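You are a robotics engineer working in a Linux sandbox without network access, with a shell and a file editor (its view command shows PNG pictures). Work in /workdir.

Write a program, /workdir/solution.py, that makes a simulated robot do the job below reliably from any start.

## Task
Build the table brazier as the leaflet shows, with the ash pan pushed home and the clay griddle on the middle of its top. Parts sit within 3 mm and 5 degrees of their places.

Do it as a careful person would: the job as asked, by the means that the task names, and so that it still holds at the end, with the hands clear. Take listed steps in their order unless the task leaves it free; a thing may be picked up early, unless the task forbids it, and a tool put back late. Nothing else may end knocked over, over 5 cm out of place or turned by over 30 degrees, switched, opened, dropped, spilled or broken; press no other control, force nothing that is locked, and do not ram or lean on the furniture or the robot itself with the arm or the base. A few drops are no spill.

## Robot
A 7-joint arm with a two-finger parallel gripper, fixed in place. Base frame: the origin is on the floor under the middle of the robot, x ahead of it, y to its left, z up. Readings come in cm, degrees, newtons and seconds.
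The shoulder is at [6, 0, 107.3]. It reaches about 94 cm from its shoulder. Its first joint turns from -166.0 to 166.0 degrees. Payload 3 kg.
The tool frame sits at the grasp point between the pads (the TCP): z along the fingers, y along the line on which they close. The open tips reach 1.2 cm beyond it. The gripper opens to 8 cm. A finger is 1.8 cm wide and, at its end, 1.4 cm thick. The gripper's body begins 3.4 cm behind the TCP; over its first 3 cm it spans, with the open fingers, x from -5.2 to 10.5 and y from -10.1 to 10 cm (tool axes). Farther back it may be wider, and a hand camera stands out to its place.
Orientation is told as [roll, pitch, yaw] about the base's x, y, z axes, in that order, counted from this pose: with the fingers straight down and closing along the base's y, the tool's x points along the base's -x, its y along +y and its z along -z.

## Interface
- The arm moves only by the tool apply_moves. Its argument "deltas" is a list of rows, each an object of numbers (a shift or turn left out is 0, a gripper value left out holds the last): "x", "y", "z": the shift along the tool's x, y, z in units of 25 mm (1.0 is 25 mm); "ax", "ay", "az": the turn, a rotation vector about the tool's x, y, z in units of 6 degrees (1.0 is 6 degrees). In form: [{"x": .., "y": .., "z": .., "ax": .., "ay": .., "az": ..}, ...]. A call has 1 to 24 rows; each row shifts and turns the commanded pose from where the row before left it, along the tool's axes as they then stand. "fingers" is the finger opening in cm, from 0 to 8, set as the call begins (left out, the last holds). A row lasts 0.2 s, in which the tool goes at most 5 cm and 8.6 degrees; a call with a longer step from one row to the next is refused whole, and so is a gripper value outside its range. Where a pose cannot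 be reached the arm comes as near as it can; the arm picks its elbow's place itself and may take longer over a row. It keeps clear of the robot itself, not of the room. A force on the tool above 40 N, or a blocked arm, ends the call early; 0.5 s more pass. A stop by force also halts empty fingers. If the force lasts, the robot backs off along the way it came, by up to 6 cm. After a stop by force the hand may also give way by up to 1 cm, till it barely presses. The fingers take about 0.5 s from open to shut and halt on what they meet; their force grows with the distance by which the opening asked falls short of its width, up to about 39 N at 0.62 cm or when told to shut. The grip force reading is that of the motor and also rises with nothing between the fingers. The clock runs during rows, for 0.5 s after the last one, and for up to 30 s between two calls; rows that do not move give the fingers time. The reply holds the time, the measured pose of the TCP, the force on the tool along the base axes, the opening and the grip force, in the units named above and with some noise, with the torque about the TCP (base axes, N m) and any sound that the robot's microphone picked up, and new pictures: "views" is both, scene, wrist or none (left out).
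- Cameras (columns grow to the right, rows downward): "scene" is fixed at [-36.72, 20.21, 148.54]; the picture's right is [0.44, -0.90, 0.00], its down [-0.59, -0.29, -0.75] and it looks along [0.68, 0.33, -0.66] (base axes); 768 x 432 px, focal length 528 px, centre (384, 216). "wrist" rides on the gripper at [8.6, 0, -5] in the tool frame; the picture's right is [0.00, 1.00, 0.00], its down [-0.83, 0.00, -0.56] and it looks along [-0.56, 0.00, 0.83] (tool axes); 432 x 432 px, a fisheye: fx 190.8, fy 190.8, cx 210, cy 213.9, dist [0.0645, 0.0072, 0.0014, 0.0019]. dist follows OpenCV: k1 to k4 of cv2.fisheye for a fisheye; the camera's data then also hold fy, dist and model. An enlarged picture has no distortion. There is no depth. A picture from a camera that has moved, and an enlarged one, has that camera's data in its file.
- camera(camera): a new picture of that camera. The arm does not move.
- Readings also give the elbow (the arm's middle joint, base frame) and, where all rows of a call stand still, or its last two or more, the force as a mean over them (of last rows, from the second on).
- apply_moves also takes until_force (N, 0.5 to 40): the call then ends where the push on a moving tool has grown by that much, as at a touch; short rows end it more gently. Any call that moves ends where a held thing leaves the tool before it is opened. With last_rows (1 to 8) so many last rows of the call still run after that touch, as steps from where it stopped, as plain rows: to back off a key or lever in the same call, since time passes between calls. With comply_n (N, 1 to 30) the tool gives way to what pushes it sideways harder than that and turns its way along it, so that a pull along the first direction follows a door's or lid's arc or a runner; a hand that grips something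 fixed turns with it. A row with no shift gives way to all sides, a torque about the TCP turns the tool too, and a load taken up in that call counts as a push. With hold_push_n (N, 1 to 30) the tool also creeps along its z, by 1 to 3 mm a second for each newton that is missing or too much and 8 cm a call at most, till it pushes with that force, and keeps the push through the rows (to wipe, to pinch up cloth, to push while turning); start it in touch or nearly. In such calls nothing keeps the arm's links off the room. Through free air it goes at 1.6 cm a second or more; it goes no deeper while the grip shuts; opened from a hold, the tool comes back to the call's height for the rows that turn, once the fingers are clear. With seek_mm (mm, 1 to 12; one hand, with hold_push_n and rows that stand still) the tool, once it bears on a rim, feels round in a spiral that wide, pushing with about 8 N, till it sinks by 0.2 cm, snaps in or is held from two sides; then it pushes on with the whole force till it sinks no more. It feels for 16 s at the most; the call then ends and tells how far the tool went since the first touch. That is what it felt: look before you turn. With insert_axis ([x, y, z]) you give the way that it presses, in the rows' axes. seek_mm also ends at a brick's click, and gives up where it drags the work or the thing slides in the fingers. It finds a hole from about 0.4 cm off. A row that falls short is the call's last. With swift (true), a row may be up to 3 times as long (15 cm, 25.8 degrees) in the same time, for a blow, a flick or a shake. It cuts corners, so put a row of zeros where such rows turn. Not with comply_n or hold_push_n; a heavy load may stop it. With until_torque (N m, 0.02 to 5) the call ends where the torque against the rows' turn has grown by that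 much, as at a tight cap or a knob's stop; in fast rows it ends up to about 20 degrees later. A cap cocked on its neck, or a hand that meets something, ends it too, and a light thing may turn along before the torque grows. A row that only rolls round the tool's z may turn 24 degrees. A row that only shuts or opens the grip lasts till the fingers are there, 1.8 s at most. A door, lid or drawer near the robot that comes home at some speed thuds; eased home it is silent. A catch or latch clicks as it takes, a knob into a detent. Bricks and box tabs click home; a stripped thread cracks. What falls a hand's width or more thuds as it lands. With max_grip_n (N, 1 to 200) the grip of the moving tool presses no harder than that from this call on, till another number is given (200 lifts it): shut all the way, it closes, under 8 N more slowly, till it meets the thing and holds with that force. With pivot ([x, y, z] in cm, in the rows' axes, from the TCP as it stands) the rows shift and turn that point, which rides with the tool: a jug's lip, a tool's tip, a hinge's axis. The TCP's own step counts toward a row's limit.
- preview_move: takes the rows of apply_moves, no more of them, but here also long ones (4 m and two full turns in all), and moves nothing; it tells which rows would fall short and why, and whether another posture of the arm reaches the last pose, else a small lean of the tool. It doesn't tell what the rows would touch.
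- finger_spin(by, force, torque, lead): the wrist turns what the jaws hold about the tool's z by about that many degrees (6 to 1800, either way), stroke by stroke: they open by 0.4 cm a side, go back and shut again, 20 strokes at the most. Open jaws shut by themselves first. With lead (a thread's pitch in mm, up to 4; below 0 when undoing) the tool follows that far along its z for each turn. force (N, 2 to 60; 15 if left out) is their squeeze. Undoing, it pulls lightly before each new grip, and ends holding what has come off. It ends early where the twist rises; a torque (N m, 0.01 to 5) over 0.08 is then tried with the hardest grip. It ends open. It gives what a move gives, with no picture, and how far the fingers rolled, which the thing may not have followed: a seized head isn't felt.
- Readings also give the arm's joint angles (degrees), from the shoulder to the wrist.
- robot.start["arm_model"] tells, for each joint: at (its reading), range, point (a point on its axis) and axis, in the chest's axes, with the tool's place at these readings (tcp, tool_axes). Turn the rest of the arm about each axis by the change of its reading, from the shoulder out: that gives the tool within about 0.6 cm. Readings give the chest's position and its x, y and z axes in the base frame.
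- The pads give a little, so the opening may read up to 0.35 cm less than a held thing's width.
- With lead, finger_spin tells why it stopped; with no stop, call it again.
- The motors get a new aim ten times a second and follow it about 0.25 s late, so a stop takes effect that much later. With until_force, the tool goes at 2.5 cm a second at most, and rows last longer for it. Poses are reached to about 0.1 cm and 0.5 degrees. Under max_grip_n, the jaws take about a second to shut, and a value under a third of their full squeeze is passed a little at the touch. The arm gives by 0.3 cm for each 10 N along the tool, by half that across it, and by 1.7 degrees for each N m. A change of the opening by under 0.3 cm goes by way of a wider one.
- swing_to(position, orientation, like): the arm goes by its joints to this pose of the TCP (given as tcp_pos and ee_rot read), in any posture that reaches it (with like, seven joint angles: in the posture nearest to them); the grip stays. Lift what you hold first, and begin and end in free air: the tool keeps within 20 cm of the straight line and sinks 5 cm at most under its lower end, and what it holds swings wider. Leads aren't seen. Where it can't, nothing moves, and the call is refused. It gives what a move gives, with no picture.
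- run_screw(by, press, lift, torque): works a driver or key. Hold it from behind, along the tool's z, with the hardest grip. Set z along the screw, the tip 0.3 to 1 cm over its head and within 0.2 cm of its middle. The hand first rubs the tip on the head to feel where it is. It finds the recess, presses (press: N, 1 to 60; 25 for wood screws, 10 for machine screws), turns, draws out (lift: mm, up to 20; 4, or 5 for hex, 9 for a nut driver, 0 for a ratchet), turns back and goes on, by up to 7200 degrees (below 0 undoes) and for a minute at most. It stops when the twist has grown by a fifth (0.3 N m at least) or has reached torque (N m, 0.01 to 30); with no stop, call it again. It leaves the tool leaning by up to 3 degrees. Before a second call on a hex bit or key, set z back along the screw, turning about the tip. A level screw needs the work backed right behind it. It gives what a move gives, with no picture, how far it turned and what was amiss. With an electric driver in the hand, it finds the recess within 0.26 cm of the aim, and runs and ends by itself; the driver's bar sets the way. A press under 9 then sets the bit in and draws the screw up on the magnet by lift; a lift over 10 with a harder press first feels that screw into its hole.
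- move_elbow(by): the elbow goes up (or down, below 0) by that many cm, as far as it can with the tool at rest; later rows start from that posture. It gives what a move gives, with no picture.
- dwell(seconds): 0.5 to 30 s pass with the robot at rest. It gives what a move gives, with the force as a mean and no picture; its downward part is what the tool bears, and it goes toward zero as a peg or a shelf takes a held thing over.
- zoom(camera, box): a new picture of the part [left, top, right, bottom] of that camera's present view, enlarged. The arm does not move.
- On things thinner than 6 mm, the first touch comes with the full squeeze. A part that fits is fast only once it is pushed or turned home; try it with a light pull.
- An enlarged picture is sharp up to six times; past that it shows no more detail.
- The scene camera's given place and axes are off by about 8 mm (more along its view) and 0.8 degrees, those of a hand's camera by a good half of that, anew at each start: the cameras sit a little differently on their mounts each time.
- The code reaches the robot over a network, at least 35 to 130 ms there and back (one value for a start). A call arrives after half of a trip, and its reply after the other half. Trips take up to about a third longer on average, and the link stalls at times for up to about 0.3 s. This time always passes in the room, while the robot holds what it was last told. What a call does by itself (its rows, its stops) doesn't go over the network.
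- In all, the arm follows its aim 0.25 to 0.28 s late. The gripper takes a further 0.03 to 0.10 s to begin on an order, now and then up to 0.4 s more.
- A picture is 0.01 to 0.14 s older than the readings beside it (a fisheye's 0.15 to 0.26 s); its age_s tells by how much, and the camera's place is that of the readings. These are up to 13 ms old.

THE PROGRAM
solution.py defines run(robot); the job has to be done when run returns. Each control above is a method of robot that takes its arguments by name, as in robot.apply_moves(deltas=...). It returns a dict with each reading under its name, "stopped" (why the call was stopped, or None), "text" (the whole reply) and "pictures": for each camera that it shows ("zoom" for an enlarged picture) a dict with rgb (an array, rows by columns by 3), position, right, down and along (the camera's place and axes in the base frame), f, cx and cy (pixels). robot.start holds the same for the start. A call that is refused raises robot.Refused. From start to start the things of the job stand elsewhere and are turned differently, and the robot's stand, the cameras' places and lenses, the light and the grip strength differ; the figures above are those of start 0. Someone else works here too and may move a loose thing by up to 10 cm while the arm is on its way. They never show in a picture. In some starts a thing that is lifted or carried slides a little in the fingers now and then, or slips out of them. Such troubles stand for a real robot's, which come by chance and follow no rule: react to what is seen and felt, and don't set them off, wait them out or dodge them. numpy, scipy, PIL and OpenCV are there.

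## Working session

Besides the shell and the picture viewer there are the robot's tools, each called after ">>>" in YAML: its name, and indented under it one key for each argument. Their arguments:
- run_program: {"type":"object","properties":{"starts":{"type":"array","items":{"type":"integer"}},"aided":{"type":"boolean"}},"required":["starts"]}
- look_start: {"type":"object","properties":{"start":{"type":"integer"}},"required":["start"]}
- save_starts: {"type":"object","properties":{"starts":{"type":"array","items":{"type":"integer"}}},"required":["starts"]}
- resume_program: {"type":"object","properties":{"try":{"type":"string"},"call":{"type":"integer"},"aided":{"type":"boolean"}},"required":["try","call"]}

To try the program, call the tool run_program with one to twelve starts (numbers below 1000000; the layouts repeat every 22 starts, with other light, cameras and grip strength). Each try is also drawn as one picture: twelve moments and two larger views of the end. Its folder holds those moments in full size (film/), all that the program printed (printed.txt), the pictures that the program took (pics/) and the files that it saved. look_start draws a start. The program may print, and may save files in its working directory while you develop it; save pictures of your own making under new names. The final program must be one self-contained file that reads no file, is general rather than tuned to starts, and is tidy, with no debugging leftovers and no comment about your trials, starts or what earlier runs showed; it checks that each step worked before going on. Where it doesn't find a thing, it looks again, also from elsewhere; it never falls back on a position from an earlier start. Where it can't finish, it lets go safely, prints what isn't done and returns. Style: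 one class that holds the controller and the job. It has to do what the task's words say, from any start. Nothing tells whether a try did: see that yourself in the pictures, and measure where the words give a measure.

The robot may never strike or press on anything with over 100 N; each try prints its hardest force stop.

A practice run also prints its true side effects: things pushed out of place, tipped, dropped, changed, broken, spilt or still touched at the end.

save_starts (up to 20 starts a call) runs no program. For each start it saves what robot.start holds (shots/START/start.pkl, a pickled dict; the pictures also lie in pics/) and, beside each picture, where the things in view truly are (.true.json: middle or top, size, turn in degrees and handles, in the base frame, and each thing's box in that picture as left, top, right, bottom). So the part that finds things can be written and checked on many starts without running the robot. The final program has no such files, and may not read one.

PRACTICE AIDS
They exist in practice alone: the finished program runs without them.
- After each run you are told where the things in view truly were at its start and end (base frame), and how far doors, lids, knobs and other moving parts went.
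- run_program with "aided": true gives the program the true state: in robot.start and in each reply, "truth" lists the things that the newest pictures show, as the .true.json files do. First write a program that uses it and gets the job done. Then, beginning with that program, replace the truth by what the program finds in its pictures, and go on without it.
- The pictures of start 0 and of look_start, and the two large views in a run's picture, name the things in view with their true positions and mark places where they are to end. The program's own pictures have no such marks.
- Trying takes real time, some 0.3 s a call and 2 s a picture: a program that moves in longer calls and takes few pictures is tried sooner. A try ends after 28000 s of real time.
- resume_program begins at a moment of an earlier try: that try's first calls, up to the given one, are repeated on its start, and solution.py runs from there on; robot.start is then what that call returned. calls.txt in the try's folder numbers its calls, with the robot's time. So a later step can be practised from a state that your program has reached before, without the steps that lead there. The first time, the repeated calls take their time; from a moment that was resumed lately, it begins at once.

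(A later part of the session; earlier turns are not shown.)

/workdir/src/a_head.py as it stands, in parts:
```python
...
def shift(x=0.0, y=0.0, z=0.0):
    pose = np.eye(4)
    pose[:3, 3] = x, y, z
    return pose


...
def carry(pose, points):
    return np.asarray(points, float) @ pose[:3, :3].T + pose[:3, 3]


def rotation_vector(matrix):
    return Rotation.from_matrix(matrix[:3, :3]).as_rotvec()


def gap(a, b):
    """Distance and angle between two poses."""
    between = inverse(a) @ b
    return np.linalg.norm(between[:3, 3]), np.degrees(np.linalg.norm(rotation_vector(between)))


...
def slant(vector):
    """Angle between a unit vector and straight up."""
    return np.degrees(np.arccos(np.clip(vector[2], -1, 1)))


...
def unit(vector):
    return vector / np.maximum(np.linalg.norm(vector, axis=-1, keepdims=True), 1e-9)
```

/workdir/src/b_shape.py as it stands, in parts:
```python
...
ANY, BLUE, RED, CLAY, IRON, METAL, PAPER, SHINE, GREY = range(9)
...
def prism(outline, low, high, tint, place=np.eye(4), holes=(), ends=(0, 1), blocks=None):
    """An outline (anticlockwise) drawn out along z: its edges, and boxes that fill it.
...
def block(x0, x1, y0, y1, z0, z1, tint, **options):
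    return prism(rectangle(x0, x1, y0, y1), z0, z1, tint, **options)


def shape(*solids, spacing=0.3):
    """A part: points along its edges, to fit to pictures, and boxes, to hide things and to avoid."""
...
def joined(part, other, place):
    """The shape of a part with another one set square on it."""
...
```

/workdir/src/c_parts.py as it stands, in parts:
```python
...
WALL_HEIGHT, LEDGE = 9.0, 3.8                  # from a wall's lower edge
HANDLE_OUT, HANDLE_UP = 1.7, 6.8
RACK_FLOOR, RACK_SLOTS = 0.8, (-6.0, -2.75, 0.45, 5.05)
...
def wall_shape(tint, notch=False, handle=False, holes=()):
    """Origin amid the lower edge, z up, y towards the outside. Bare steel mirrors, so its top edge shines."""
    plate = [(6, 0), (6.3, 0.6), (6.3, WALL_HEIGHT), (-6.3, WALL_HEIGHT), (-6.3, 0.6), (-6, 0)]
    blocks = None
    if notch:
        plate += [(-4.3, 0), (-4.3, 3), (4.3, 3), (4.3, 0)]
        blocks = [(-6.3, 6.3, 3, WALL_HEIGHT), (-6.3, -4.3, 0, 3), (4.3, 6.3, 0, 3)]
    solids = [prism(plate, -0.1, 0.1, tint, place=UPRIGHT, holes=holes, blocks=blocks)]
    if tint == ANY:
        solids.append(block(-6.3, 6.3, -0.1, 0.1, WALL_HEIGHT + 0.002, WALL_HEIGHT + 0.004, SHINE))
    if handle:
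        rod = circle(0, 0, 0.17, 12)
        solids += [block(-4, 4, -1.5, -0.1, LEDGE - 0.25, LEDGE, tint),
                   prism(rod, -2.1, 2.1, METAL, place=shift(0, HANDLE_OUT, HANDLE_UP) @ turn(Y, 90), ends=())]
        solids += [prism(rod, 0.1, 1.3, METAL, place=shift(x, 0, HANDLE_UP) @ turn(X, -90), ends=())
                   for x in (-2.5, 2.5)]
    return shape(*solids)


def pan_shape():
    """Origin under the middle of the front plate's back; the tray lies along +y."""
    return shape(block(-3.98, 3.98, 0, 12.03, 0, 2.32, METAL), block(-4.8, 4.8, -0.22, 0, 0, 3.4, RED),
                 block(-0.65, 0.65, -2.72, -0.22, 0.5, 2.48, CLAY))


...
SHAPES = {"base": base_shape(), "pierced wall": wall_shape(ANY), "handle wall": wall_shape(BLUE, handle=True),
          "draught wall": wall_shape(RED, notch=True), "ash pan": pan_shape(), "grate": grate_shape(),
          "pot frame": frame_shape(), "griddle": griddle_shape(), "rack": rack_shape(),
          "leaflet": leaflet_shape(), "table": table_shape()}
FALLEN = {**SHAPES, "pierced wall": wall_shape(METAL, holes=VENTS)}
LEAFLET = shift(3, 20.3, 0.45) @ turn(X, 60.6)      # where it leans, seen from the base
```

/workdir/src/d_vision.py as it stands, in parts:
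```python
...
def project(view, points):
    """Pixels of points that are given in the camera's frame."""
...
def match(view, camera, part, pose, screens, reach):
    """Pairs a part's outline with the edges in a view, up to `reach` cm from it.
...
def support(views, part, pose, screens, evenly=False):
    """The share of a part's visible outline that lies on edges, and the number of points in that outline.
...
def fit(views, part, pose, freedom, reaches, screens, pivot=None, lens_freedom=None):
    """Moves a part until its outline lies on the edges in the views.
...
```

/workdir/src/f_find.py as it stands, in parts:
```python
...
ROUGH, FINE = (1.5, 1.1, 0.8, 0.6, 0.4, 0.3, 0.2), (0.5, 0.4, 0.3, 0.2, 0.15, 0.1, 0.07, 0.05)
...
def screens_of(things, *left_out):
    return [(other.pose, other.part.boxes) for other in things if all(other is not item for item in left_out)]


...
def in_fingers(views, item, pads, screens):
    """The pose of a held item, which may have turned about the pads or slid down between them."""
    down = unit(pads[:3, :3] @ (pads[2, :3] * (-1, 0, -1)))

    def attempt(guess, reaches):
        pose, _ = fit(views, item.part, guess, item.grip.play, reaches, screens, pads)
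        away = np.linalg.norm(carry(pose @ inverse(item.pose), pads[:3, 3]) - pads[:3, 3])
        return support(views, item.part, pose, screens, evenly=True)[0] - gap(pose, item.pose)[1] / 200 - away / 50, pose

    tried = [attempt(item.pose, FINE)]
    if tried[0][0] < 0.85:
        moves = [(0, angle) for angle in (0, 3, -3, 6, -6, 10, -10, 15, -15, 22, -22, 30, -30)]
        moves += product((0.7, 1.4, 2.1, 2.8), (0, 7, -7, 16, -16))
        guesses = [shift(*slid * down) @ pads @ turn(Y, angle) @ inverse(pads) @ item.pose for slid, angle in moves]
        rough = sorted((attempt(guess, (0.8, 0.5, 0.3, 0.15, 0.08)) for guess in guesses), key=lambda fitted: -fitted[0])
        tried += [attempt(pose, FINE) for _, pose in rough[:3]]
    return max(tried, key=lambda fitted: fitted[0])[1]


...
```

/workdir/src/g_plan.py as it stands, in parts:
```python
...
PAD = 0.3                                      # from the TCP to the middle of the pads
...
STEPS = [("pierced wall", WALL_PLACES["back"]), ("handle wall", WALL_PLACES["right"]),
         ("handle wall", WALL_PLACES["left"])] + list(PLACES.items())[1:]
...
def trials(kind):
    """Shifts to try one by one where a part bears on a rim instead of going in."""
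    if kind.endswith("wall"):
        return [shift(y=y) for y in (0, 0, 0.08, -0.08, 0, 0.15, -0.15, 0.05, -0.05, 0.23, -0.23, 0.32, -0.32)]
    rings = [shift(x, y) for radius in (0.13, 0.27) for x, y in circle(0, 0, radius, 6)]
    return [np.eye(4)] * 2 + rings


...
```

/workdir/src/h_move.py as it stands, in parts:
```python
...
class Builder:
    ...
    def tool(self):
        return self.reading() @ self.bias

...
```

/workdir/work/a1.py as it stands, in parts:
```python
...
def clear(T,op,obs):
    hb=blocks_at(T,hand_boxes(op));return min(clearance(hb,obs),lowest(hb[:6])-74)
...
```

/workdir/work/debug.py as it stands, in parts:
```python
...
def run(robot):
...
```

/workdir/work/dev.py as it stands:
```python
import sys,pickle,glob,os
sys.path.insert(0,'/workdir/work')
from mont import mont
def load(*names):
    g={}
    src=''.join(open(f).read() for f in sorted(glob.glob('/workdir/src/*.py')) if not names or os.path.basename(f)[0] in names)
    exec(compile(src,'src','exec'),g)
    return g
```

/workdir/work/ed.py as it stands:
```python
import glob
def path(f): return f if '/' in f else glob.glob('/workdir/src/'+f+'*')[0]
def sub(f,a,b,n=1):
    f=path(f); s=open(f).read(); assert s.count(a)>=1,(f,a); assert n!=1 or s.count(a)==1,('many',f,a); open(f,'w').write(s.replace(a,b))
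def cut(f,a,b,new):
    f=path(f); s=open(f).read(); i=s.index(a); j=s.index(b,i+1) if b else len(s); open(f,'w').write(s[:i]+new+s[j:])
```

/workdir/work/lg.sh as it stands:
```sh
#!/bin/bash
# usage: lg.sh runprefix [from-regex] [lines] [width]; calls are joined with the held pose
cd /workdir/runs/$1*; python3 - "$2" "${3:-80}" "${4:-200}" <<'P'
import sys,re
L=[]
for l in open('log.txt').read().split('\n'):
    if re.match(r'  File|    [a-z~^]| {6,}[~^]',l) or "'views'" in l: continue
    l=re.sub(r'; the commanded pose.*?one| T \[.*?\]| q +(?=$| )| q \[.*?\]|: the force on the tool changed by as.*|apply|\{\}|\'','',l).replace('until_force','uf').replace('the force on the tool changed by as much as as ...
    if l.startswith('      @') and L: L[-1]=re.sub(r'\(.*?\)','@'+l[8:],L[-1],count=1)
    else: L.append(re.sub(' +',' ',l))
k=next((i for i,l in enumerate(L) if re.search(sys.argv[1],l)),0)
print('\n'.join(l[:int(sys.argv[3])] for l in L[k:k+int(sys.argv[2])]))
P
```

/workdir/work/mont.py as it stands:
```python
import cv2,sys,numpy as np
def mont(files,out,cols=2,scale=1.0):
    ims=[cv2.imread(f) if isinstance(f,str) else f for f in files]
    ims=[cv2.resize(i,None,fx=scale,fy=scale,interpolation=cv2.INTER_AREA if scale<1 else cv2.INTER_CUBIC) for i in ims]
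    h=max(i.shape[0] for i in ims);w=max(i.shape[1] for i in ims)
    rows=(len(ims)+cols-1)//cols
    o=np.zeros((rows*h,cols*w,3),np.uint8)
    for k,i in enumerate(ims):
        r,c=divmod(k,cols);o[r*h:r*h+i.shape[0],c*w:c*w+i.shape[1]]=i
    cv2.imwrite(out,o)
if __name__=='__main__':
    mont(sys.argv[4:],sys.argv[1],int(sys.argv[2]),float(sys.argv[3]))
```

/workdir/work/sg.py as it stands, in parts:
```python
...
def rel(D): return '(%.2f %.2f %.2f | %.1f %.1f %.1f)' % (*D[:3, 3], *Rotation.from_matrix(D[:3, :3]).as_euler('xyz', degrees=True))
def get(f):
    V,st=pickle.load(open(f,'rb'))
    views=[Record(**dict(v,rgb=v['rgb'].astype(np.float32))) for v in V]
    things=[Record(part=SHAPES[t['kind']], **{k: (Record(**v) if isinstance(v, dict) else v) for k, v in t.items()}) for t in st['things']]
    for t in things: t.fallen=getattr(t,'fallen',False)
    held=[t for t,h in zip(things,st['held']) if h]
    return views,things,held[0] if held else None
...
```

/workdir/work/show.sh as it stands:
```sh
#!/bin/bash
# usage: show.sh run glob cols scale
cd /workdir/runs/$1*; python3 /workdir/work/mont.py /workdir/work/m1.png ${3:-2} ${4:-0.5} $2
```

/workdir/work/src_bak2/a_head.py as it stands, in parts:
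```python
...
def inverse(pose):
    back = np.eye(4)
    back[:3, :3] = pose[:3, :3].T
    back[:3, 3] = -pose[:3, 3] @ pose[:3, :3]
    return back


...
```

View /workdir/work/m1.png

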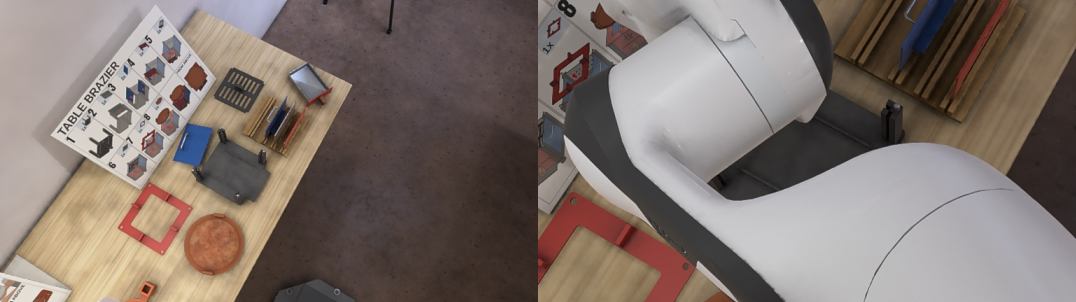

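```bash
cd /workdir/runs/034_start106; grep -B1 "14 {'until_force': 3}" log.txt | grep '#' | sed -E "s/apply|'//g; s/q \[.*\]//; s/: the force.*//" | cut -c1-150 | head -26; cd ../../work; ./lg.sh 034_start108 'INSTALL handle wall call 79' 90 170 | grep -v BASE | tail -42
```

```text
   #39 t96.2 14 {until_force: 3} (0.36 6.64 19.28 | -0.4 -1.4 -0.0) F [-0.5, -0.6, -2.4] T [-0.05, 0.0, -0.02] w 0.24 35.6  stopped in row 10
   #46 t105.7 14 {until_force: 3} (0.41 6.64 19.40 | -0.1 -2.0 -0.5) F [-0.5, -1.4, -2.3] T [-0.07, 0.05, -0.06] w 0.24 35.7  stopped in row 4
   #49 t109.7 14 {until_force: 3} (0.47 6.53 19.25 | 0.4 -2.2 -0.1) F [0.2, -1.1, -3.2] T [-0.09, 0.03, -0.08] w 0.24 36.2  stopped in row 9
   #57 t119.7 14 {until_force: 3} (0.52 6.74 19.24 | -0.1 -2.0 -0.4) F [0.1, -4.7, -0.2] T [-0.29, -0.04, -0.25] w 0.24 35.9  stopped in row 4
   #62 t124.8 14 {until_force: 3} (0.49 6.64 19.25 | 0.2 -2.4 -0.1) F [0.4, -0.3, -1.7] T [-0.02, 0.02, -0.06] w 0.24 36.0  stopped in row 6
   #66 t129.1 14 {until_force: 3} (0.50 6.47 19.28 | -0.2 -1.9 -0.2) F [0.4, 0.0, -1.0] T [0.0, 0.01, 0.03] w 0.24 35.7  stopped in row 6
   #74 t139.5 14 {until_force: 3} (0.61 6.75 19.30 | -0.3 -1.6 -0.2) F [-0.7, -4.0, -0.6] T [-0.35, -0.03, -0.29] w 0.24 36.1  stopped in row 5
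   #82 t146.9 14 {until_force: 3} (0.61 6.49 19.27 | 0.7 -1.6 0.1) F [0.0, -1.0, -0.7] T [-0.1, -0.14, -0.07] w 0.24 36.1  stopped in row 6
   #86 t150.9 14 {until_force: 3} (0.59 6.71 19.29 | -0.1 -1.6 -0.2) F [-0.3, -2.6, -1.3] T [-0.18, -0.02, -0.21] w 0.24 36.3  stopped in row 5
   #95 t163.6 14 {until_force: 3} (0.77 6.42 19.22 | 0.4 -3.3 -0.2) F [0.2, 0.0, -1.3] T [0.01, 0.01, 0.02] w 0.24 36.0  stopped in row 6
   #100 t168.7 14 {until_force: 3} (0.79 6.83 19.24 | -0.3 -3.1 -0.1) F [1.0, -4.1, 0.5] T [-0.3, -0.1, -0.29] w 0.24 35.6  stopped in row 5
   #105 t173.9 14 {until_force: 3} (0.72 6.32 19.26 | -0.1 -3.0 -0.1) F [0.2, -0.1, -1.5] T [0.02, -0.02, 0.01] w 0.24 36.4  stopped in row 6
   #113 t186.8 14 {until_force: 3} (0.64 6.96 19.17 | -0.1 -4.1 -0.3) F [-0.3, -4.8, -2.4] T [-0.34, 0.03, -0.27] w 0.24 35.9  stopped in row 10
 #125 t299.8 1 {uf: 6} @(-6.66 0.02 11.37 | 13.0 0.1 90.1) F [0.1, -0.6, -2.2] w 5.16 23.4
 #126 t300.7 1 {uf: 6} @(-6.61 0.01 11.29 | 12.9 0.1 90.1) F [0.1, 0.4, -2.6] w 5.16 22.9
 #127 t302.9 10 {uf: 3} @(-6.57 0.04 10.82 | 12.9 0.1 90.0) F [0.9, 0.2, 0.0] w 5.16 23.0 STOP 8
 #128 t303.7 1 @(-6.59 -0.02 11.34 | 13.0 0.1 90.1) F [0.8, 0.0, -2.6] w 5.16 23.3
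SIGHT handle wall base (-0.01 -0.00 0.01 | 0.0 -0.0 0.0) item (-6.78 -0.02 11.35 | 14.5 0.1 90.1) from grip (-0.02 -0.06 0.29 | -0.2 8.3 -0.0) [0.85/213, 0.80/213, 0.90/2
 #132 t308.0 1 {uf: 6} @(-6.61 -0.03 11.33 | 12.7 -0.1 90.1) F [1.3, -0.7, -1.6] w 5.16 23.4
 #133 t310.6 10 {uf: 3} @(-6.59 -0.01 10.84 | 12.6 -0.0 90.1) F [0.3, 0.1, -2.3] w 5.15 23.2 STOP 10
 #134 t311.4 1 @(-6.57 -0.01 11.35 | 12.6 -0.0 90.1) F [-0.7, 0.1, -3.4] w 5.15 23.3
 #135 t312.3 1 {uf: 6} @(-6.70 0.03 11.27 | 13.1 -0.2 90.1) F [0.1, 0.0, -2.6] w 5.15 23.0
 #136 t314.7 11 {uf: 3} @(-6.67 0.01 10.86 | 13.1 -0.2 90.2) F [0.7, -0.8, -2.2] w 5.15 23.1 STOP 9
 #137 t315.5 1 @(-6.76 -0.05 11.36 | 13.1 -0.2 90.2) F [-0.5, 0.1, -2.2] w 5.15 22.9
SIGHT handle wall base (0.02 0.03 0.01 | 0.0 -0.0 -0.1) item (-7.15 -0.06 11.37 | 16.5 -0.0 90.1) from grip (0.03 -0.09 0.30 | -0.3 5.0 -0.1) [0.84/209, 0.74/209, 0.86/20
 #141 t319.9 3 {uf: 6} @(-6.60 0.05 11.25 | 13.3 0.1 90.1) F [0.5, 0.5, -2.3] w 5.15 23.0
 #142 t320.7 1 {uf: 6} @(-6.56 0.08 11.35 | 13.4 0.1 90.1) F [0.4, -0.6, -2.1] w 5.15 23.0
 #143 t321.5 1 {uf: 6} @(-6.44 -0.06 11.31 | 12.5 -0.2 89.9) F [0.3, -0.1, -2.9] w 5.15 23.2
 #144 t322.4 1 {uf: 6} @(-6.50 0.01 11.28 | 13.3 0.1 89.9) F [-0.1, 0.2, -2.0] w 5.15 23.9
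 #145 t325.1 11 {uf: 3} @(-6.50 -0.03 10.77 | 13.3 0.2 89.8) F [-0.1, -0.1, -2.1] w 5.15 22.8 STOP 11
 #146 t326.1 1 @(-6.48 0.03 11.36 | 13.2 0.2 89.8) F [0.5, -0.3, -2.4] w 5.15 23.1
 #147 t326.9 1 {uf: 6} @(-6.63 -0.01 11.21 | 12.8 -0.1 90.3) F [-0.9, 0.8, -3.1] w 5.15 22.7
 #148 t329.0 10 {uf: 3} @(-6.68 0.01 10.84 | 12.9 -0.0 90.1) F [-0.7, -0.7, 0.1] w 5.15 22.7 STOP 8
 #149 t329.9 1 @(-6.62 -0.01 11.30 | 13.0 0.1 90.0) F [-1.0, 1.3, -2.2] w 5.15 23.4
 #150 t330.7 1 {uf: 6} @(-6.71 0.04 11.39 | 13.0 0.1 90.0) F [0.9, -0.8, -2.3] w 5.15 22.8
 #151 t333.1 10 {uf: 3} @(-6.74 0.04 10.83 | 13.0 0.1 90.0) F [0.8, 0.3, -2.6] w 5.15 23.2 STOP 9
 #152 t333.9 1 @(-6.73 0.05 11.38 | 13.0 -0.0 90.1) F [0.4, -0.9, -2.4] w 5.15 23.1
SIGHT handle wall base (0.02 -0.02 0.00 | 0.0 -0.0 -0.0) item (-7.11 0.05 11.37 | 15.9 0.2 90.0) from grip (0.06 -0.11 0.31 | -0.4 2.0 -0.1) [0.86/182, 0.81/182, 0.93/206
 #156 t338.0 2 {uf: 6} @(-6.42 0.04 11.31 | 12.9 -0.3 90.0) F [0.1, 0.1, -2.3] w 5.15 22.6
 #157 t340.7 11 {uf: 3} @(-6.40 0.01 10.87 | 13.0 -0.1 90.1) F [-0.1, -0.2, -1.9] w 5.15 23.1 STOP 10
 #158 t341.5 1 @(-6.50 0.04 11.31 | 13.0 -0.1 90.1) F [-0.8, 0.1, -2.5] w 5.15 23.2
 #159 t342.3 1 {uf: 6} @(-6.61 -0.01 11.34 | 13.0 -0.2 90.0) F [-0.2, -0.1, -2.8] w 5.15 22.8
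 #160 t345.2 11 {uf: 3} @(-6.53 -0.06 10.57 | 13.0 -0.1 90.1) F [0.0, -0.1, -2.4] w 5.15 23.1 
 #161 t347.6 9 {uf: 4} (-8.39 -0.15 17.89 | -0.6 56.1 179.7) F [0.1, 0.1, -2.5] w 5.15 23.3 STOP 9
 #162 t348.9 3 {uf: 6} (-8.56 -0.13 17.57 | -0.6 58.1 179.7) F [-1.0, -0.3, -2.4] w 5.15 23.2
 #163 t351.6 20 {uf: 6} @(-6.52 -0.07 6.66 | -0.2 -0.1 90.0) F [-1.0, 2.3, -2.5] w 5.15 22.8 STOP 11
 #164 t353.1 4 {comply_n: 1.5} (-8.64 -0.15 14.15 | -0.9 58.0 179.5) F [-2.17, 2.32, -3.26] w 5.15 22.7
 #165 t354.4 12 {uf: 6} @(-6.55 -0.08 6.18 | -0.2 -0.0 90.0) F [-1.8, 2.1, -2.1] w 5.13 22.8 STOP 4
 #166 t355.9 4 {comply_n: 1.5} (-8.66 -0.13 13.65 | -0.5 58.0 179.8) F [-3.01, 2.48, -2.43] w 5.13 22.7
 #167 t358.1 10 {uf: 6} @(-6.62 -0.02 3.85 | -0.2 -0.0 90.0) F [-2.7, 1.9, -2.5] w 5.13 22.5 STOP 8
 #168 t359.5 4 {comply_n: 1.5} (-8.74 -0.09 11.33 | -0.7 58.0 179.7) F [-4.14, 3.08, -1.83] w 5.13 22.2
 #169 t361.1 4 {uf: 6} @(-6.61 0.01 2.85 | -0.3 0.0 90.0) F [-0.5, 1.4, -2.6] w 5.13 22.8 STOP 4
 #170 t362.5 4 {comply_n: 1.5} (-8.76 -0.10 10.35 | -0.6 58.0 179.7) F [-1.78, 2.3, -2.82] w 5.13 22.3
RAISE in sink the handle wall does not come to rest where it should
 #171 t367.4 20 {uf: 15} @(-6.54 -0.10 12.35 | -0.3 0.1 89.9) F [0.1, -0.3, -2.2] w 5.09 22.0 
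```

```bash
cd /workdir/runs/034_start106; grep "#31 " log.txt | cut -c1-250; cat pics/000_scene.json | tr -d ' \n' | cut -c1-300; echo; for d in ../034_*; do python3 -c "
import json,sys;j=json.load(open('$d/pics/000_scene.json'));print('$d'[-3:],j['position'],end=' ')"; grep -c "SIGHT.*wall.*\[[^,]*,[^,]*\] " $d/log.txt; done; ls film; python3 /workdir/work/mont.py /workdir/work/m1.png 2 0.6 film/*04*.png film/*07*.png
```

```text
   #31 t84.8 apply14 {} (-0.01 6.66 20.58 | 0.1 -0.1 0.1) F [0.1, -0.5, -1.1] T [-0.02, 0.01, 0.01] w 0.24 36.2 q [65, 30, 1, 95, -1, 55, 66]  
{"position":[14.27,33.77,178.98],"right":[0.4837,-0.8752,0.0],"down":[-0.8273,-0.4572,-0.3264],"along":[0.2857,0.1579,-0.9452],"f":519.3,"cx":384.0,"cy":216.0,"age_s":0.117}

100 [-43.28, 24.16, 150.5] 2
101 [117.92, -22.93, 164.29] 0
102 [89.2, 17.13, 168.9] 0
103 [74.27, -67.07, 180.99] 0
104 [-14.13, 49.49, 151.0] 0
105 [93.21, 2.67, 149.81] 0
106 [14.27, 33.77, 178.98] 6
107 [-26.2, 38.04, 140.26] 0
108 [73.44, -21.15, 146.29] 0
109 [104.52, 11.7, 137.68] 0
110 [72.3, 4.99, 159.32] 0
111 [124.86, -11.24, 174.36] 0
00_0s.png
01_14s.png
02_26s.png
03_72s.png
04_85s.png
05_97s.png
06_110s.png
07_123s.png
08_137s.png
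09_161s.png
10_182s.png
11_202s.png
```

View /workdir/work/m1.png

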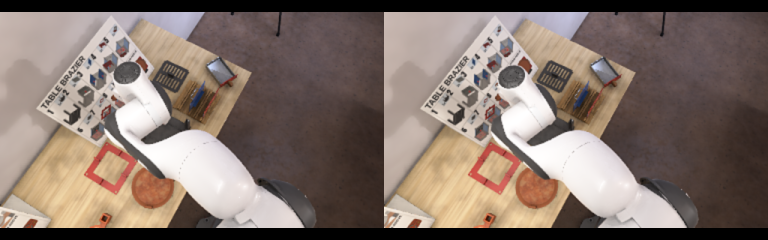

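```bash
cd /workdir/work; cat > e1.py <<'E'
from sg import *
import cv2
ims=[]
for f in sys.argv[1:]:
    views,things,item=get(glob.glob(f)[0]); v=views[0]; tool=v.hand[0]
    pose=tool@inverse(item.grip.carried)
    P=carry(inverse(v.camera)@pose,[(s*6.3,0,z) for s in (1,-1) for z in (9,0.6)]); px=project(v,P)
    c=int(px[:,0].mean()); im=v.rgb[70:370,c-25:c+25].astype(np.uint8)[...,::-1]
    im=cv2.resize(im,None,fx=3,fy=3,interpolation=cv2.INTER_CUBIC)
    for p in px: cv2.line(im,(0,int((p[1]-70+.5)*3)),(25,int((p[1]-70+.5)*3)),(0,255,0),1)
    ims.append(im)
cv2.imwrite('m1.png',np.hstack(ims))
E
python3 e1.py ../runs/034_start106/d004_s*.pkl ../runs/034_start107/d004_s*.pkl ../runs/034_start100/d004_s*.pkl ../runs/034_start105/d004_s*.pkl '../runs/034_start100/d0*_sight_dr*.pkl' '../runs/034_start103/d0*_sight_dr*.pkl' '../runs/034_start104/d0*_sight_dr*.pkl'
```

```text
(no output)
```

View /workdir/work/m1.png

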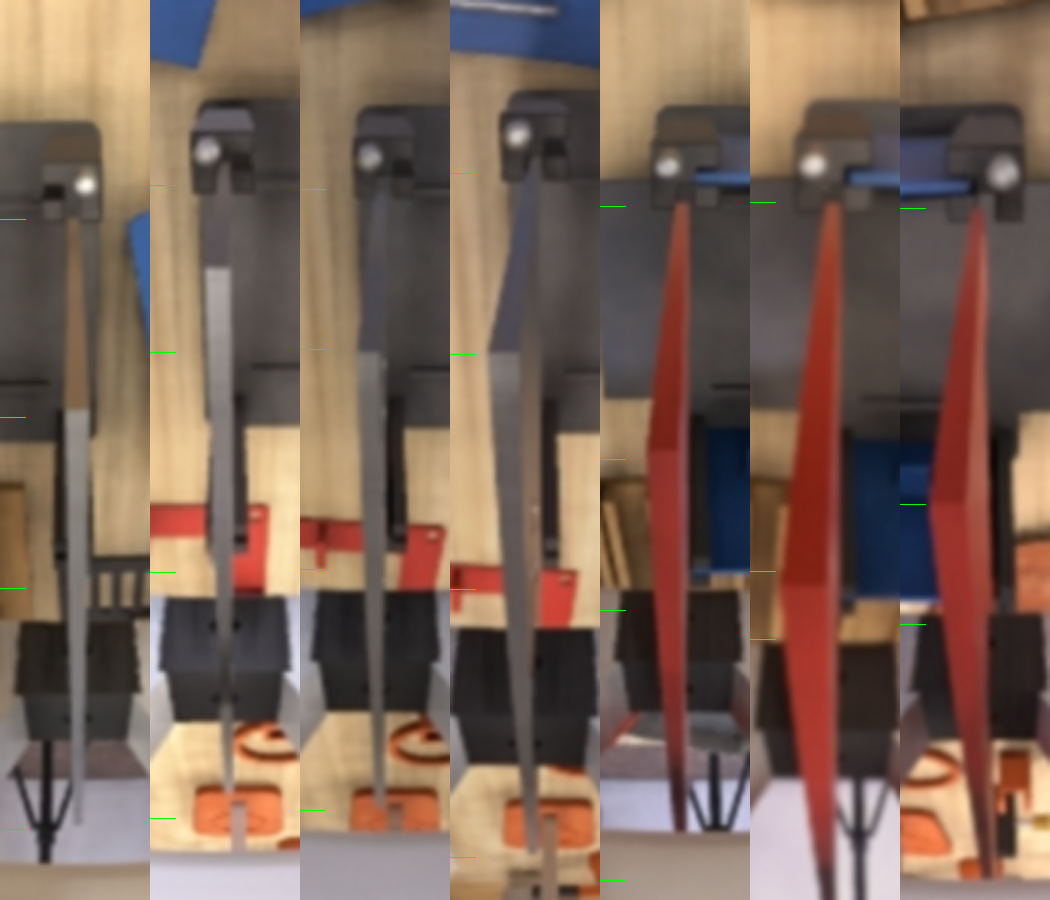

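```bash
cd /workdir/work; python3 - <<'E'
from ed import *
sub('c','def pan_shape():','''def corner_shape():
    """The short edges across a wall's corners: all that tells how it sits when it is seen edge on."""
    edges = [[(side * 6.3, y, z), (side * 6.3, y + 0.01, z), side * X, face * (side, 1, 1)]
             for side in (1, -1) for y in np.linspace(-0.03, 0.02, 8)
             for z, face in ((WALL_HEIGHT, Z), (WALL_HEIGHT, -Z), (0.6, unit(2 * X - Z)))]
    return shape(Record(edges=np.array(edges), tint=ANY, boxes=[(4 * Z, 4 * Z)]))


def pan_shape():''')
sub('c','LEAFLET = shift','CORNERS = corner_shape()\nLEAFLET = shift')
sub('f','''    down = unit(pads[:3, :3] @ (pads[2, :3] * (-1, 0, -1)))
''','''    part = joined(item.part, CORNERS, np.eye(4)) if item.grip.width < 0.5 else item.part
    down = unit(pads[:3, :3] @ (pads[2, :3] * (-1, 0, -1)))
''')
sub('f','fit(views, item.part, guess, item.grip.play','fit(views, part, guess, item.grip.play')
sub('f','return support(views, item.part, pose, screens, evenly=True)[0]','return support(views, part, pose, screens, evenly=True)[0]')
E
cat > e2.py <<'E'
from sg import *
def short(D): return '(%5.2f %5.2f %4.1f)'%(D[0,3],D[2,3],np.degrees(rotation_vector(D)[1]))
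def bottom(p,q): return carry(inverse(q)@p,(0,0,0))[0]
for f in sorted(sum((glob.glob(a) for a in sys.argv[1:]),[])):
    views,things,item=get(f)
    if item.grip.width>0.5: continue
    st=pickle.load(open(f,'rb'))[1]
    for k,p in STEPS[:len(st['rest']['done'])]: things[0].part=joined(things[0].part,SHAPES[k],p)
    tool=views[0].hand[0]; old=item.pose; nom=tool@inverse(item.grip.carried); out=[]
    for vs in (views,views[:2]):
        item.pose=nom; out.append(in_fingers(vs,item,tool@shift(z=PAD),screens_of(things,item)))
    print(f.split('/')[-2][-3:],f.split('/')[-1][1:4],item.kind[:4],len(views),*[short(inverse(tool)@p@item.grip.carried) for p in [old]+out],'dx %.2f %.2f'%(bottom(out[0],old),bottom(out[1],out[0])))
E
python3 e2.py '../runs/034_start*/d004_sight_p*.pkl' '../runs/034_start10[0-5]/d0*_sight_dr*.pkl' '../runs/034_start10[0-3]/d0*_sight_ha*.pkl'
```

```text
100 004 pier 3 (-0.25  0.10 -0.4) (-0.12  0.17 -0.1) (-0.01 -0.09 -0.4) dx 0.18 0.07
100 009 hand 3 (-0.02  0.19 -0.3) (-0.03  0.18 -0.3) (-0.01 -0.00 -0.3) dx -0.01 0.03
100 022 drau 3 ( 0.12  0.14  1.1) ( 0.01  0.17  0.4) ( 0.11 -0.09 -0.3) dx 0.19 -0.03
101 004 pier 3 (-0.09 -0.08  0.5) (-0.12 -0.06  0.4) (-0.14 -0.04  0.3) dx -0.05 -0.03
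101 008 hand 3 (-0.11  0.18 -0.5) (-0.12  0.18 -0.5) ( 0.04 -0.04  0.3) dx -0.01 0.28
101 012 hand 3 ( 0.09  0.07 -0.1) ( 0.07  0.06  0.1) ( 0.08  0.03  0.2) dx -0.00 -0.01
101 013 hand 3 ( 0.10  0.08  0.3) ( 0.06  0.08  0.6) ( 0.28 -0.15  2.1) dx 0.00 -0.44
101 017 drau 3 ( 0.04  0.06  0.5) ( 0.02  0.05  0.5) ( 0.26 -0.50 -1.2) dx -0.03 0.05
101 018 drau 3 ( 0.05  0.09  0.3) ( 0.01  0.06  0.5) ( 0.17 -0.35 -0.9) dx -0.02 0.01
102 011 hand 3 ( 0.12  0.31 -0.7) ( 0.11  0.27 -0.8) ( 0.27  0.05  0.8) dx -0.01 0.38
102 012 hand 3 ( 0.12  0.31 -0.6) ( 0.10  0.25 -0.4) ( 0.27  0.05  0.8) dx -0.00 0.34
103 004 pier 3 (-0.08 -0.04  0.2) (-0.07 -0.04  0.3) ( 0.27 -0.35  2.3) dx 0.03 0.64
103 008 hand 3 ( 0.12 -0.03  0.6) ( 0.11 -0.09  0.1) ( 0.07 -0.08 -0.1) dx -0.08 -0.07
103 017 drau 3 (-0.09  0.03  0.6) (-0.08  0.05  0.5) ( 0.02 -0.14 -0.1) dx -0.00 -0.03
104 004 pier 3 ( 0.26  0.04  0.2) ( 0.26  0.04  0.2) ( 0.26  0.04  0.2) dx 0.01 -0.00
104 020 drau 3 (-0.03  0.13  0.6) (-0.03  0.06  0.0) ( 0.07 -0.15 -0.6) dx 0.07 -0.03
104 021 drau 3 (-0.06  0.17  0.5) (-0.05  0.10  0.2) ( 0.24 -0.17  0.6) dx 0.02 -0.33
105 004 pier 3 ( 0.05  0.05  0.1) ( 0.02  0.05  0.4) ( 0.26 -0.39  0.7) dx -0.01 -0.28
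105 020 drau 3 ( 0.06  0.26  0.7) ( 0.01  0.28  0.7) ( 0.13 -0.04 -0.4) dx 0.04 0.02
106 004 pier 2 ( 0.27 -0.13  1.3) ( 0.04  0.07 -0.0) ( 0.04  0.07 -0.0) dx -0.43 0.00
107 004 pier 3 ( 0.60  0.52 -1.4) ( 0.59  0.54 -1.2) ( 0.56  0.64 -1.3) dx -0.01 0.03
108 004 pier 3 (-0.09  0.06  0.4) (-0.12  0.05  0.4) (-0.16  0.09  0.1) dx 0.03 0.08
109 004 pier 3 (-0.05 -0.43  0.7) (-0.12  0.74  3.5) ( 0.27 -0.26  1.6) dx -0.31 -0.18
110 004 pier 3 ( 0.20 -0.00  0.0) ( 0.20 -0.01 -0.0) ( 0.25 -0.15 -0.2) dx 0.01 -0.02
111 004 pier 3 ( 0.08 -0.04 -0.2) ( 0.09 -0.03 -0.1) ( 0.17 -0.23 -0.3) dx -0.02 -0.06
```

```bash
cd /workdir/work; cat > e3.py <<'E'
from sg import *
for f in sorted(sum((glob.glob(a) for a in sys.argv[1:]),[])):
    views,things,item=get(f)
    if item.grip.width>0.5: continue
    tool=views[0].hand[0]; nom=tool@inverse(item.grip.carried); out=[]
    for v in views[:2]:
        m=match(v,v.camera,CORNERS,nom,[],0.3)
        if m is None: continue
        P=CORNERS.points[m.index]
        for key in sorted(set(map(tuple,P[:,[0,2]].round(1))),key=lambda k:(np.linalg.norm(carry(nom,(k[0],0,k[1]))-v.camera[:3,3]))):
            s=np.all(P[:,[0,2]].round(1)==key,1)
            out.append('%5.2f~%.2f c%.2f'%(np.median(m.offsets[s]/m.scale[s]),np.std(m.offsets[s]/m.scale[s]),m.clear[s].mean()))
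        break
    v=views[0]; m=match(v,v.camera,item.part,nom,[],0.1); s=(m.scale>25)&(m.clear>0.1)&(np.abs(m.normals[:,0])>0.9)
    l,r=(np.median(m.offsets[k]/m.scale[k]) if k.any() else 9 for k in (s&(m.normals[:,0]<0),s&(m.normals[:,0]>0)))
    print(f.split('/')[-2][-3:],f.split('/')[-1][1:4],item.kind[:4],'tilt %3.0f'%slant(-item.grip.carried[:3,2]),'y %.2f'%(inverse(tool)@v.camera)[1,3],'thick %5.2f'%(l+r),' | '.join(out))
E
python3 e3.py '../runs/034_start*/d004_sight_p*.pkl' '../runs/034_start10[0-5]/d0*_sight_dr*.pkl' '../runs/034_start10[0-3]/d0*_sight_ha*.pkl'
```

```text
100 004 pier tilt   0 y 0.27 thick  0.03 -0.03~0.00 c0.63 | -0.06~0.00 c0.32
100 009 hand tilt   0 y 0.27 thick  8.99  0.01~0.00 c0.15 | -0.02~0.00 c0.56
100 022 drau tilt   0 y 0.27 thick  8.99  0.07~0.00 c0.40 |  0.07~0.00 c0.61
101 004 pier tilt   0 y 0.01 thick  0.04 -0.16~0.00 c0.64 | -0.12~0.00 c0.63 |  0.04~0.00 c0.52
101 008 hand tilt   0 y 0.01 thick  0.03  0.00~0.00 c0.56 |  0.07~0.00 c0.60 | -0.01~0.00 c0.68
101 012 hand tilt   0 y 0.01 thick  0.04  0.08~0.00 c0.62 |  0.10~0.00 c0.55 | -0.09~0.00 c0.53
101 013 hand tilt   0 y 0.01 thick  0.05  0.06~0.00 c0.60 |  0.11~0.00 c0.50 | -0.14~0.02 c0.44
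101 017 drau tilt   0 y 0.01 thick  0.05 -0.01~0.00 c0.36 |  0.02~0.00 c0.48
101 018 drau tilt   0 y 0.01 thick  0.05 -0.01~0.00 c0.37 |  0.01~0.00 c0.41
102 011 hand tilt   0 y 0.23 thick  9.01  0.20~0.00 c0.52 |  0.08~0.00 c0.57 | -0.21~0.00 c0.67
102 012 hand tilt   0 y 0.23 thick  9.01  0.20~0.00 c0.47 |  0.08~0.00 c0.51 | -0.21~0.00 c0.67
103 004 pier tilt   0 y 0.15 thick  0.08 -0.10~0.00 c0.54 | -0.04~0.01 c0.48 |  0.02~0.00 c0.65
103 008 hand tilt   0 y 0.15 thick  9.05  0.03~0.00 c0.49 |  0.06~0.00 c0.54 |  0.08~0.01 c0.56
103 017 drau tilt   0 y 0.15 thick  9.05 -0.07~0.00 c0.43 | -0.02~0.00 c0.58
104 004 pier tilt   0 y 0.30 thick  0.05  0.24~0.00 c0.59 |  0.26~0.00 c0.53 | -0.16~0.00 c0.45
104 020 drau tilt   0 y 0.30 thick  9.04  0.01~0.00 c0.35 | -0.01~0.00 c0.54
104 021 drau tilt   0 y 0.30 thick  9.04  0.01~0.00 c0.34 | -0.01~0.00 c0.41
105 004 pier tilt   0 y 0.34 thick  0.04  0.02~0.00 c0.61 |  0.29~0.12 c0.37 | -0.09~0.00 c0.60
105 020 drau tilt   0 y 0.34 thick  9.01  0.11~0.00 c0.49 |  0.07~0.00 c0.62
106 004 pier tilt   0 y -0.08 thick  0.04  0.08~0.00 c0.63 |  0.04~0.00 c0.45 | -0.10~0.00 c0.59
107 004 pier tilt   0 y 0.12 thick  0.05  0.17~0.00 c0.15 |  0.12~0.02 c0.16 | -0.16~0.13 c0.39
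108 004 pier tilt   0 y -0.36 thick  0.02 -0.11~0.00 c0.60 | -0.14~0.00 c0.37 | -0.06~0.00 c0.63
109 004 pier tilt   0 y -0.04 thick  0.05  0.02~0.00 c0.67 | -0.06~0.02 c0.07 |  0.01~0.00 c0.15
110 004 pier tilt   0 y 0.08 thick  0.05  0.18~0.00 c0.67 |  0.19~0.00 c0.45 |  0.11~0.00 c0.50
111 004 pier tilt   0 y 0.07 thick  0.05  0.07~0.00 c0.61 |  0.10~0.00 c0.33
```

```bash
cd /workdir/work; python3 - <<'E'
from ed import *
sub('c','prism(plate, -0.1, 0.1, tint','prism(plate, -SHEET, SHEET, tint')
sub('c','block(-6.3, 6.3, -0.1, 0.1, WALL','block(-6.3, 6.3, -SHEET, SHEET, WALL')
sub('c','HANDLE_OUT, HANDLE_UP =','SHEET = 0.12                                   # half a wall\'s thickness\nHANDLE_OUT, HANDLE_UP =')
E
python3 e2.py '../runs/034_start*/d004_sight_p*.pkl' '../runs/034_start10[0-5]/d0*_sight_dr*.pkl' '../runs/034_start10[0-3]/d0*_sight_ha*.pkl' | cut -c1-13,32-
```

```text
100 004 pier 4) (-0.20  0.39  0.4) (-0.06  0.04 -0.2) dx 0.18 0.06
100 009 hand 3) (-0.03  0.18 -0.3) (-0.04  0.05 -0.2) dx -0.01 0.02
100 022 drau 1) ( 0.00  0.18  0.4) ( 0.06  0.03 -0.0) dx 0.19 -0.01
101 004 pier 5) (-0.12 -0.07  0.3) (-0.15 -0.03  0.3) dx -0.05 -0.03
101 008 hand 5) (-0.12  0.18 -0.5) ( 0.03 -0.02  0.3) dx -0.01 0.26
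101 012 hand 1) ( 0.07  0.05  0.1) ( 0.07  0.04  0.1) dx -0.00 -0.00
101 013 hand 3) ( 0.07  0.07  0.6) ( 0.26 -0.13  2.0) dx -0.00 -0.41
101 017 drau 5) ( 0.03  0.04  0.5) ( 0.06 -0.08  0.0) dx -0.01 -0.03
101 018 drau 3) ( 0.02  0.05  0.5) ( 0.07 -0.15 -0.3) dx -0.00 -0.05
102 011 hand 7) ( 0.08  0.27 -0.5) ( 0.07  0.23 -0.3) dx -0.00 0.01
102 012 hand 6) ( 0.08  0.26 -0.3) ( 0.27  0.06  0.8) dx -0.01 0.35
103 004 pier 2) (-0.06 -0.05  0.4) (-0.03 -0.07  0.5) dx 0.04 0.05
103 008 hand 6) ( 0.09 -0.07  0.0) ( 0.06 -0.07 -0.1) dx -0.11 -0.05
103 017 drau 6) (-0.05  0.03  0.5) (-0.01 -0.07  0.1) dx -0.02 -0.00
104 004 pier 2) ( 0.25  0.05  0.1) ( 0.25  0.05  0.1) dx 0.03 -0.01
104 020 drau 6) (-0.04  0.06 -0.0) ( 0.01 -0.03 -0.2) dx 0.08 -0.02
104 021 drau 5) (-0.05  0.08  0.1) ( 0.18 -0.03  1.0) dx 0.03 -0.33
105 004 pier 1) ( 0.02  0.04  0.4) ( 0.25 -0.39  0.7) dx -0.02 -0.26
105 020 drau 7) ( 0.04  0.27  0.9) ( 0.06  0.09 -0.1) dx -0.01 0.09
106 004 pier 3) ( 0.02  0.09 -0.1) ( 0.02  0.09 -0.1) dx -0.45 0.00
107 004 pier 4) ( 0.59  0.53 -1.2) ( 0.56  0.64 -1.3) dx -0.01 0.04
108 004 pier 4) (-0.14  0.07  0.2) (-0.16  0.09  0.1) dx 0.08 0.03
109 004 pier 7) ( 0.00  0.01 -0.2) (-0.19  0.96  4.2) dx 0.10 -0.46
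110 004 pier 0) ( 0.21 -0.03 -0.0) ( 0.24 -0.15 -0.2) dx 0.01 -0.01
111 004 pier 2) ( 0.09 -0.04 -0.1) ( 0.11 -0.06 -0.0) dx -0.03 -0.03
```

```bash
cd /workdir/work; python3 - <<'E'
from ed import *
sub('f','''    tried = [attempt(item.pose, FINE)]
    if tried[0][0] < 0.85:''','''    tried = [attempt(item.pose, reaches) for reaches in (FINE, FINE[3:], FINE[5:])]
    if max(score for score, _ in tried) < 0.85:''')
sub('f','''- gap(pose, item.pose)[1] / 200 - away / 50, pose''','''- min(0.1, gap(pose, item.pose)[1] / 60 + away / 8) - away / 50 - gap(pose, item.pose)[1] / 300, pose''')
E
python3 e2.py '../runs/034_start*/d004_sight_p*.pkl' '../runs/034_start10[0-5]/d0*_sight_dr*.pkl' '../runs/034_start10[0-3]/d0*_sight_ha*.pkl' | cut -c1-13,35-
```

```text
100 004 pier (-0.06  0.02 -0.3) (-0.06  0.05 -0.1) dx 0.21 0.02
100 009 hand (-0.05  0.10 -0.1) (-0.03  0.04 -0.2) dx 0.01 0.00
100 022 drau ( 0.01  0.17  0.4) ( 0.06  0.03 -0.0) dx 0.19 -0.01
101 004 pier (-0.11 -0.07  0.4) (-0.15 -0.03  0.3) dx -0.02 -0.06
101 008 hand (-0.12  0.17 -0.5) ( 0.03 -0.03  0.3) dx -0.01 0.26
101 012 hand ( 0.07  0.05  0.1) ( 0.07  0.04  0.1) dx -0.00 -0.00
101 013 hand ( 0.07  0.07  0.6) ( 0.26 -0.13  2.0) dx -0.00 -0.41
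101 017 drau ( 0.03  0.04  0.5) ( 0.06 -0.08  0.0) dx -0.01 -0.03
101 018 drau ( 0.02  0.05  0.5) ( 0.05 -0.10 -0.2) dx -0.00 -0.05
102 011 hand ( 0.08  0.27 -0.5) ( 0.01  0.17  0.4) dx -0.00 0.06
102 012 hand ( 0.04  0.13  0.4) ( 0.27  0.06  0.8) dx 0.05 0.29
103 004 pier (-0.06 -0.05  0.4) (-0.04 -0.07  0.5) dx 0.04 0.04
103 008 hand ( 0.07 -0.06  0.0) ( 0.06 -0.07 -0.1) dx -0.12 -0.03
103 017 drau (-0.05  0.02  0.5) (-0.01 -0.07  0.1) dx -0.03 0.00
104 004 pier ( 0.24  0.06  0.1) ( 0.25  0.05  0.1) dx 0.03 -0.01
104 020 drau (-0.03  0.05 -0.0) ( 0.01 -0.03 -0.2) dx 0.08 -0.02
104 021 drau (-0.05  0.08  0.1) ( 0.18 -0.03  1.0) dx 0.03 -0.33
105 004 pier ( 0.02  0.04  0.4) (-0.02  0.09  0.2) dx -0.01 0.08
105 020 drau ( 0.09  0.08  0.1) ( 0.06  0.09 -0.1) dx 0.03 0.05
106 004 pier ( 0.02  0.09 -0.1) ( 0.02  0.09 -0.1) dx -0.45 0.00
107 004 pier ( 0.59  0.53 -1.2) ( 0.56  0.64 -1.3) dx -0.01 0.04
108 004 pier (-0.14  0.07  0.2) (-0.16  0.09  0.1) dx 0.07 0.04
109 004 pier ( 0.00  0.01 -0.2) (-0.01  0.01 -0.4) dx 0.10 0.04
110 004 pier ( 0.21 -0.03 -0.0) ( 0.24 -0.15 -0.2) dx 0.01 -0.01
111 004 pier ( 0.09 -0.04 -0.1) ( 0.11 -0.06 -0.0) dx -0.03 -0.03
```

```bash
cd /workdir/work; cat > e4.py <<'E'
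from sg import *
for f in sorted(sum((glob.glob(a) for a in sys.argv[1:]),[])):
    views,things,item=get(f); views=views[:2]
    st=pickle.load(open(f,'rb'))[1]
    for k,p in STEPS[:len(st['rest']['done'])]: things[0].part=joined(things[0].part,SHAPES[k],p)
    tool=views[0].hand[0]; nom=tool@inverse(item.grip.carried); part=joined(item.part,CORNERS,np.eye(4)); sc=screens_of(things,item)
    for r in ((),FINE,FINE[3:],FINE[5:]):
        p,_=fit(views,part,nom,item.grip.play,r,sc,tool@shift(z=PAD)); out=[]
        for v in views:
          m=match(v,v.camera,CORNERS,p,sc,0.1); P=CORNERS.points[m.index]
          for key in sorted(set(map(tuple,P[:,[0,2]].round(1))),key=lambda k:(np.linalg.norm(carry(nom,(k[0],0,k[1]))-v.camera[:3,3]))):
            s=np.all(P[:,[0,2]].round(1)==key,1); out.append('%5.2f c%.2f'%(np.median(m.offsets[s]/m.scale[s]),m.clear[s].mean()))
          out.append('||')
        print(f[-40:-24],rel(inverse(tool)@p@item.grip.carried),'%.2f'%support(views,part,p,sc,True)[0],*out)
E
python3 e4.py ../runs/034_start101/d013_s*.pkl ../runs/034_start104/d021_s*.pkl
```

```text
/034_start101/d0 (-0.00 0.00 0.00 | 0.0 0.0 0.0) 0.62  0.06 c0.60  0.11 c0.50 -0.14 c0.44 ||  0.06 c0.60  0.07 c0.46 -0.18 c0.58 ||
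/034_start101/d0 (0.05 0.02 0.08 | 0.0 0.4 0.1) 0.84  0.01 c0.61  0.00 c0.51 -0.00 c0.45 ||  0.00 c0.62 -0.04 c0.45 -0.05 c0.59 ||
/034_start101/d0 (0.05 0.02 0.08 | 0.0 0.4 0.1) 0.83  0.01 c0.61 -0.00 c0.51 -0.00 c0.45 ||  0.00 c0.62 -0.04 c0.45 -0.05 c0.58 ||
/034_start101/d0 (0.05 0.01 0.07 | 0.0 0.4 0.1) 0.83  0.01 c0.61 -0.00 c0.51 -0.01 c0.44 ||  0.00 c0.62 -0.04 c0.45 -0.05 c0.58 ||
034_start104/d02 (-0.00 -0.00 0.00 | 0.0 0.0 -0.0) 0.83  0.01 c0.34 -0.01 c0.41 ||  0.01 c0.34  0.22 c0.55 ||
034_start104/d02 (0.18 -0.00 -0.03 | -0.0 1.0 0.0) 0.90  0.00 c0.35  0.02 c0.58 ||  0.00 c0.37 -0.02 c0.58 ||
034_start104/d02 (0.02 -0.00 -0.04 | -0.0 -0.2 -0.1) 0.82  0.00 c0.36 -0.01 c0.42 || -0.00 c0.37  0.21 c0.55 ||
034_start104/d02 (0.02 -0.00 -0.04 | -0.0 -0.2 -0.1) 0.83  0.00 c0.36 -0.01 c0.42 || -0.00 c0.37  0.21 c0.55 ||
```

```bash
cd /workdir/work; python3 - <<'E'
from ed import *
cut('c','def corner_shape','def pan_shape','''def corner_shape(tint):
    """The short edges across a wall's corners: all that tells how it sits when it is seen edge on."""
    def across(z, faces, shade):
        edges = [[(side * 6.3, y, z), (side * 6.3, y + 0.01, z), *(unit(np.array(pair, float)) * (side, 1, 1))]
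                 for side in (1, -1) for y in np.linspace(-0.03, 0.02, 8) for pair in faces]
        return Record(edges=np.array(edges), tint=shade, boxes=[(4 * Z, 4 * Z)])
    return shape(across(WALL_HEIGHT, [(X, Z), (X, -Z)], ANY), across(0.6, [(5 * X + Z, 2 * X - Z)], tint))


''')
sub('c','CORNERS = corner_shape()\n','')
sub('f','joined(item.part, CORNERS, np.eye(4))','joined(item.part, corner_shape(item.part.tints[0]), np.eye(4))')
sub('f','for score, _ in tried) < 0.85','for score, _ in tried) < 0.8')
sub('f','''        return support(views, part, pose, screens, evenly=True)[0] - min(0.1, gap(pose, item.pose)[1] / 60 + away / 8) - away / 50 - gap(pose, item.pose)[1] / 300, pose''','''        change = away / 8 + gap(pose, item.pose)[1] / 50
        return support(views, part, pose, screens, evenly=True)[0] - min(change, 0.08) - change / 6, pose''')
sub('g','''        return [shift(y=y) for y in (0, 0, 0.08, -0.08, 0, 0.15, -0.15, 0.05, -0.05, 0.23, -0.23, 0.32, -0.32)]''','''        return [shift(x, y) for x, y in ((0, 0), (0, 0), (0, 0.08), (0, -0.08), (0, 0), (0, 0.15), (0, -0.15), (0.3, 0),
                                         (-0.3, 0), (0, 0.05), (0, -0.05), (0, 0.23), (0, -0.23), (0, 0.32), (0, -0.32))]''')
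E
python3 e2.py '../runs/034_start*/d004_sight_p*.pkl' '../runs/034_start10[0-5]/d0*_sight_dr*.pkl' '../runs/034_start10[0-3]/d0*_sight_ha*.pkl' | awk '{printf "%s_%s %s %s; ", $1,$2,$(NF-1),$NF}'; ./show.sh 034_start102 'd003_spot.jpg' 1 0.33; python3 -c "
from PIL import Image
import glob
fs=sorted(glob.glob('/workdir/runs/034_start102/pics/0[23]*_wrist.png'))[:8]
from mont import mont
import subprocess; subprocess.run(['python3','mont.py','m1.png','4','0.6']+fs)"
```

```text
100_004 0.21 0.02; 100_009 0.00 0.00; 100_022 0.19 -0.01; 101_004 -0.02 -0.06; 101_008 -0.02 0.04; 101_012 -0.00 -0.00; 101_013 -0.01 0.03; 101_017 -0.01 -0.04; 101_018 0.00 -0.06; 102_011 -0.00 0.05; 102_012 0.05 -0.03; 103_004 0.04 0.04; 103_008 -0.13 -0.08; 103_017 -0.04 0.00; 104_004 0.03 -0.01; 104_020 0.07 -0.02; 104_021 0.03 -0.03; 105_004 -0.01 0.08; 105_020 0.02 0.06; 106_004 -0.45 0.00; 107_004 -0.01 0.04; 108_004 0.07 0.04; 109_004 0.10 0.04; 110_004 0.01 -0.01; 111_004 -0.02 -0.03; 
```

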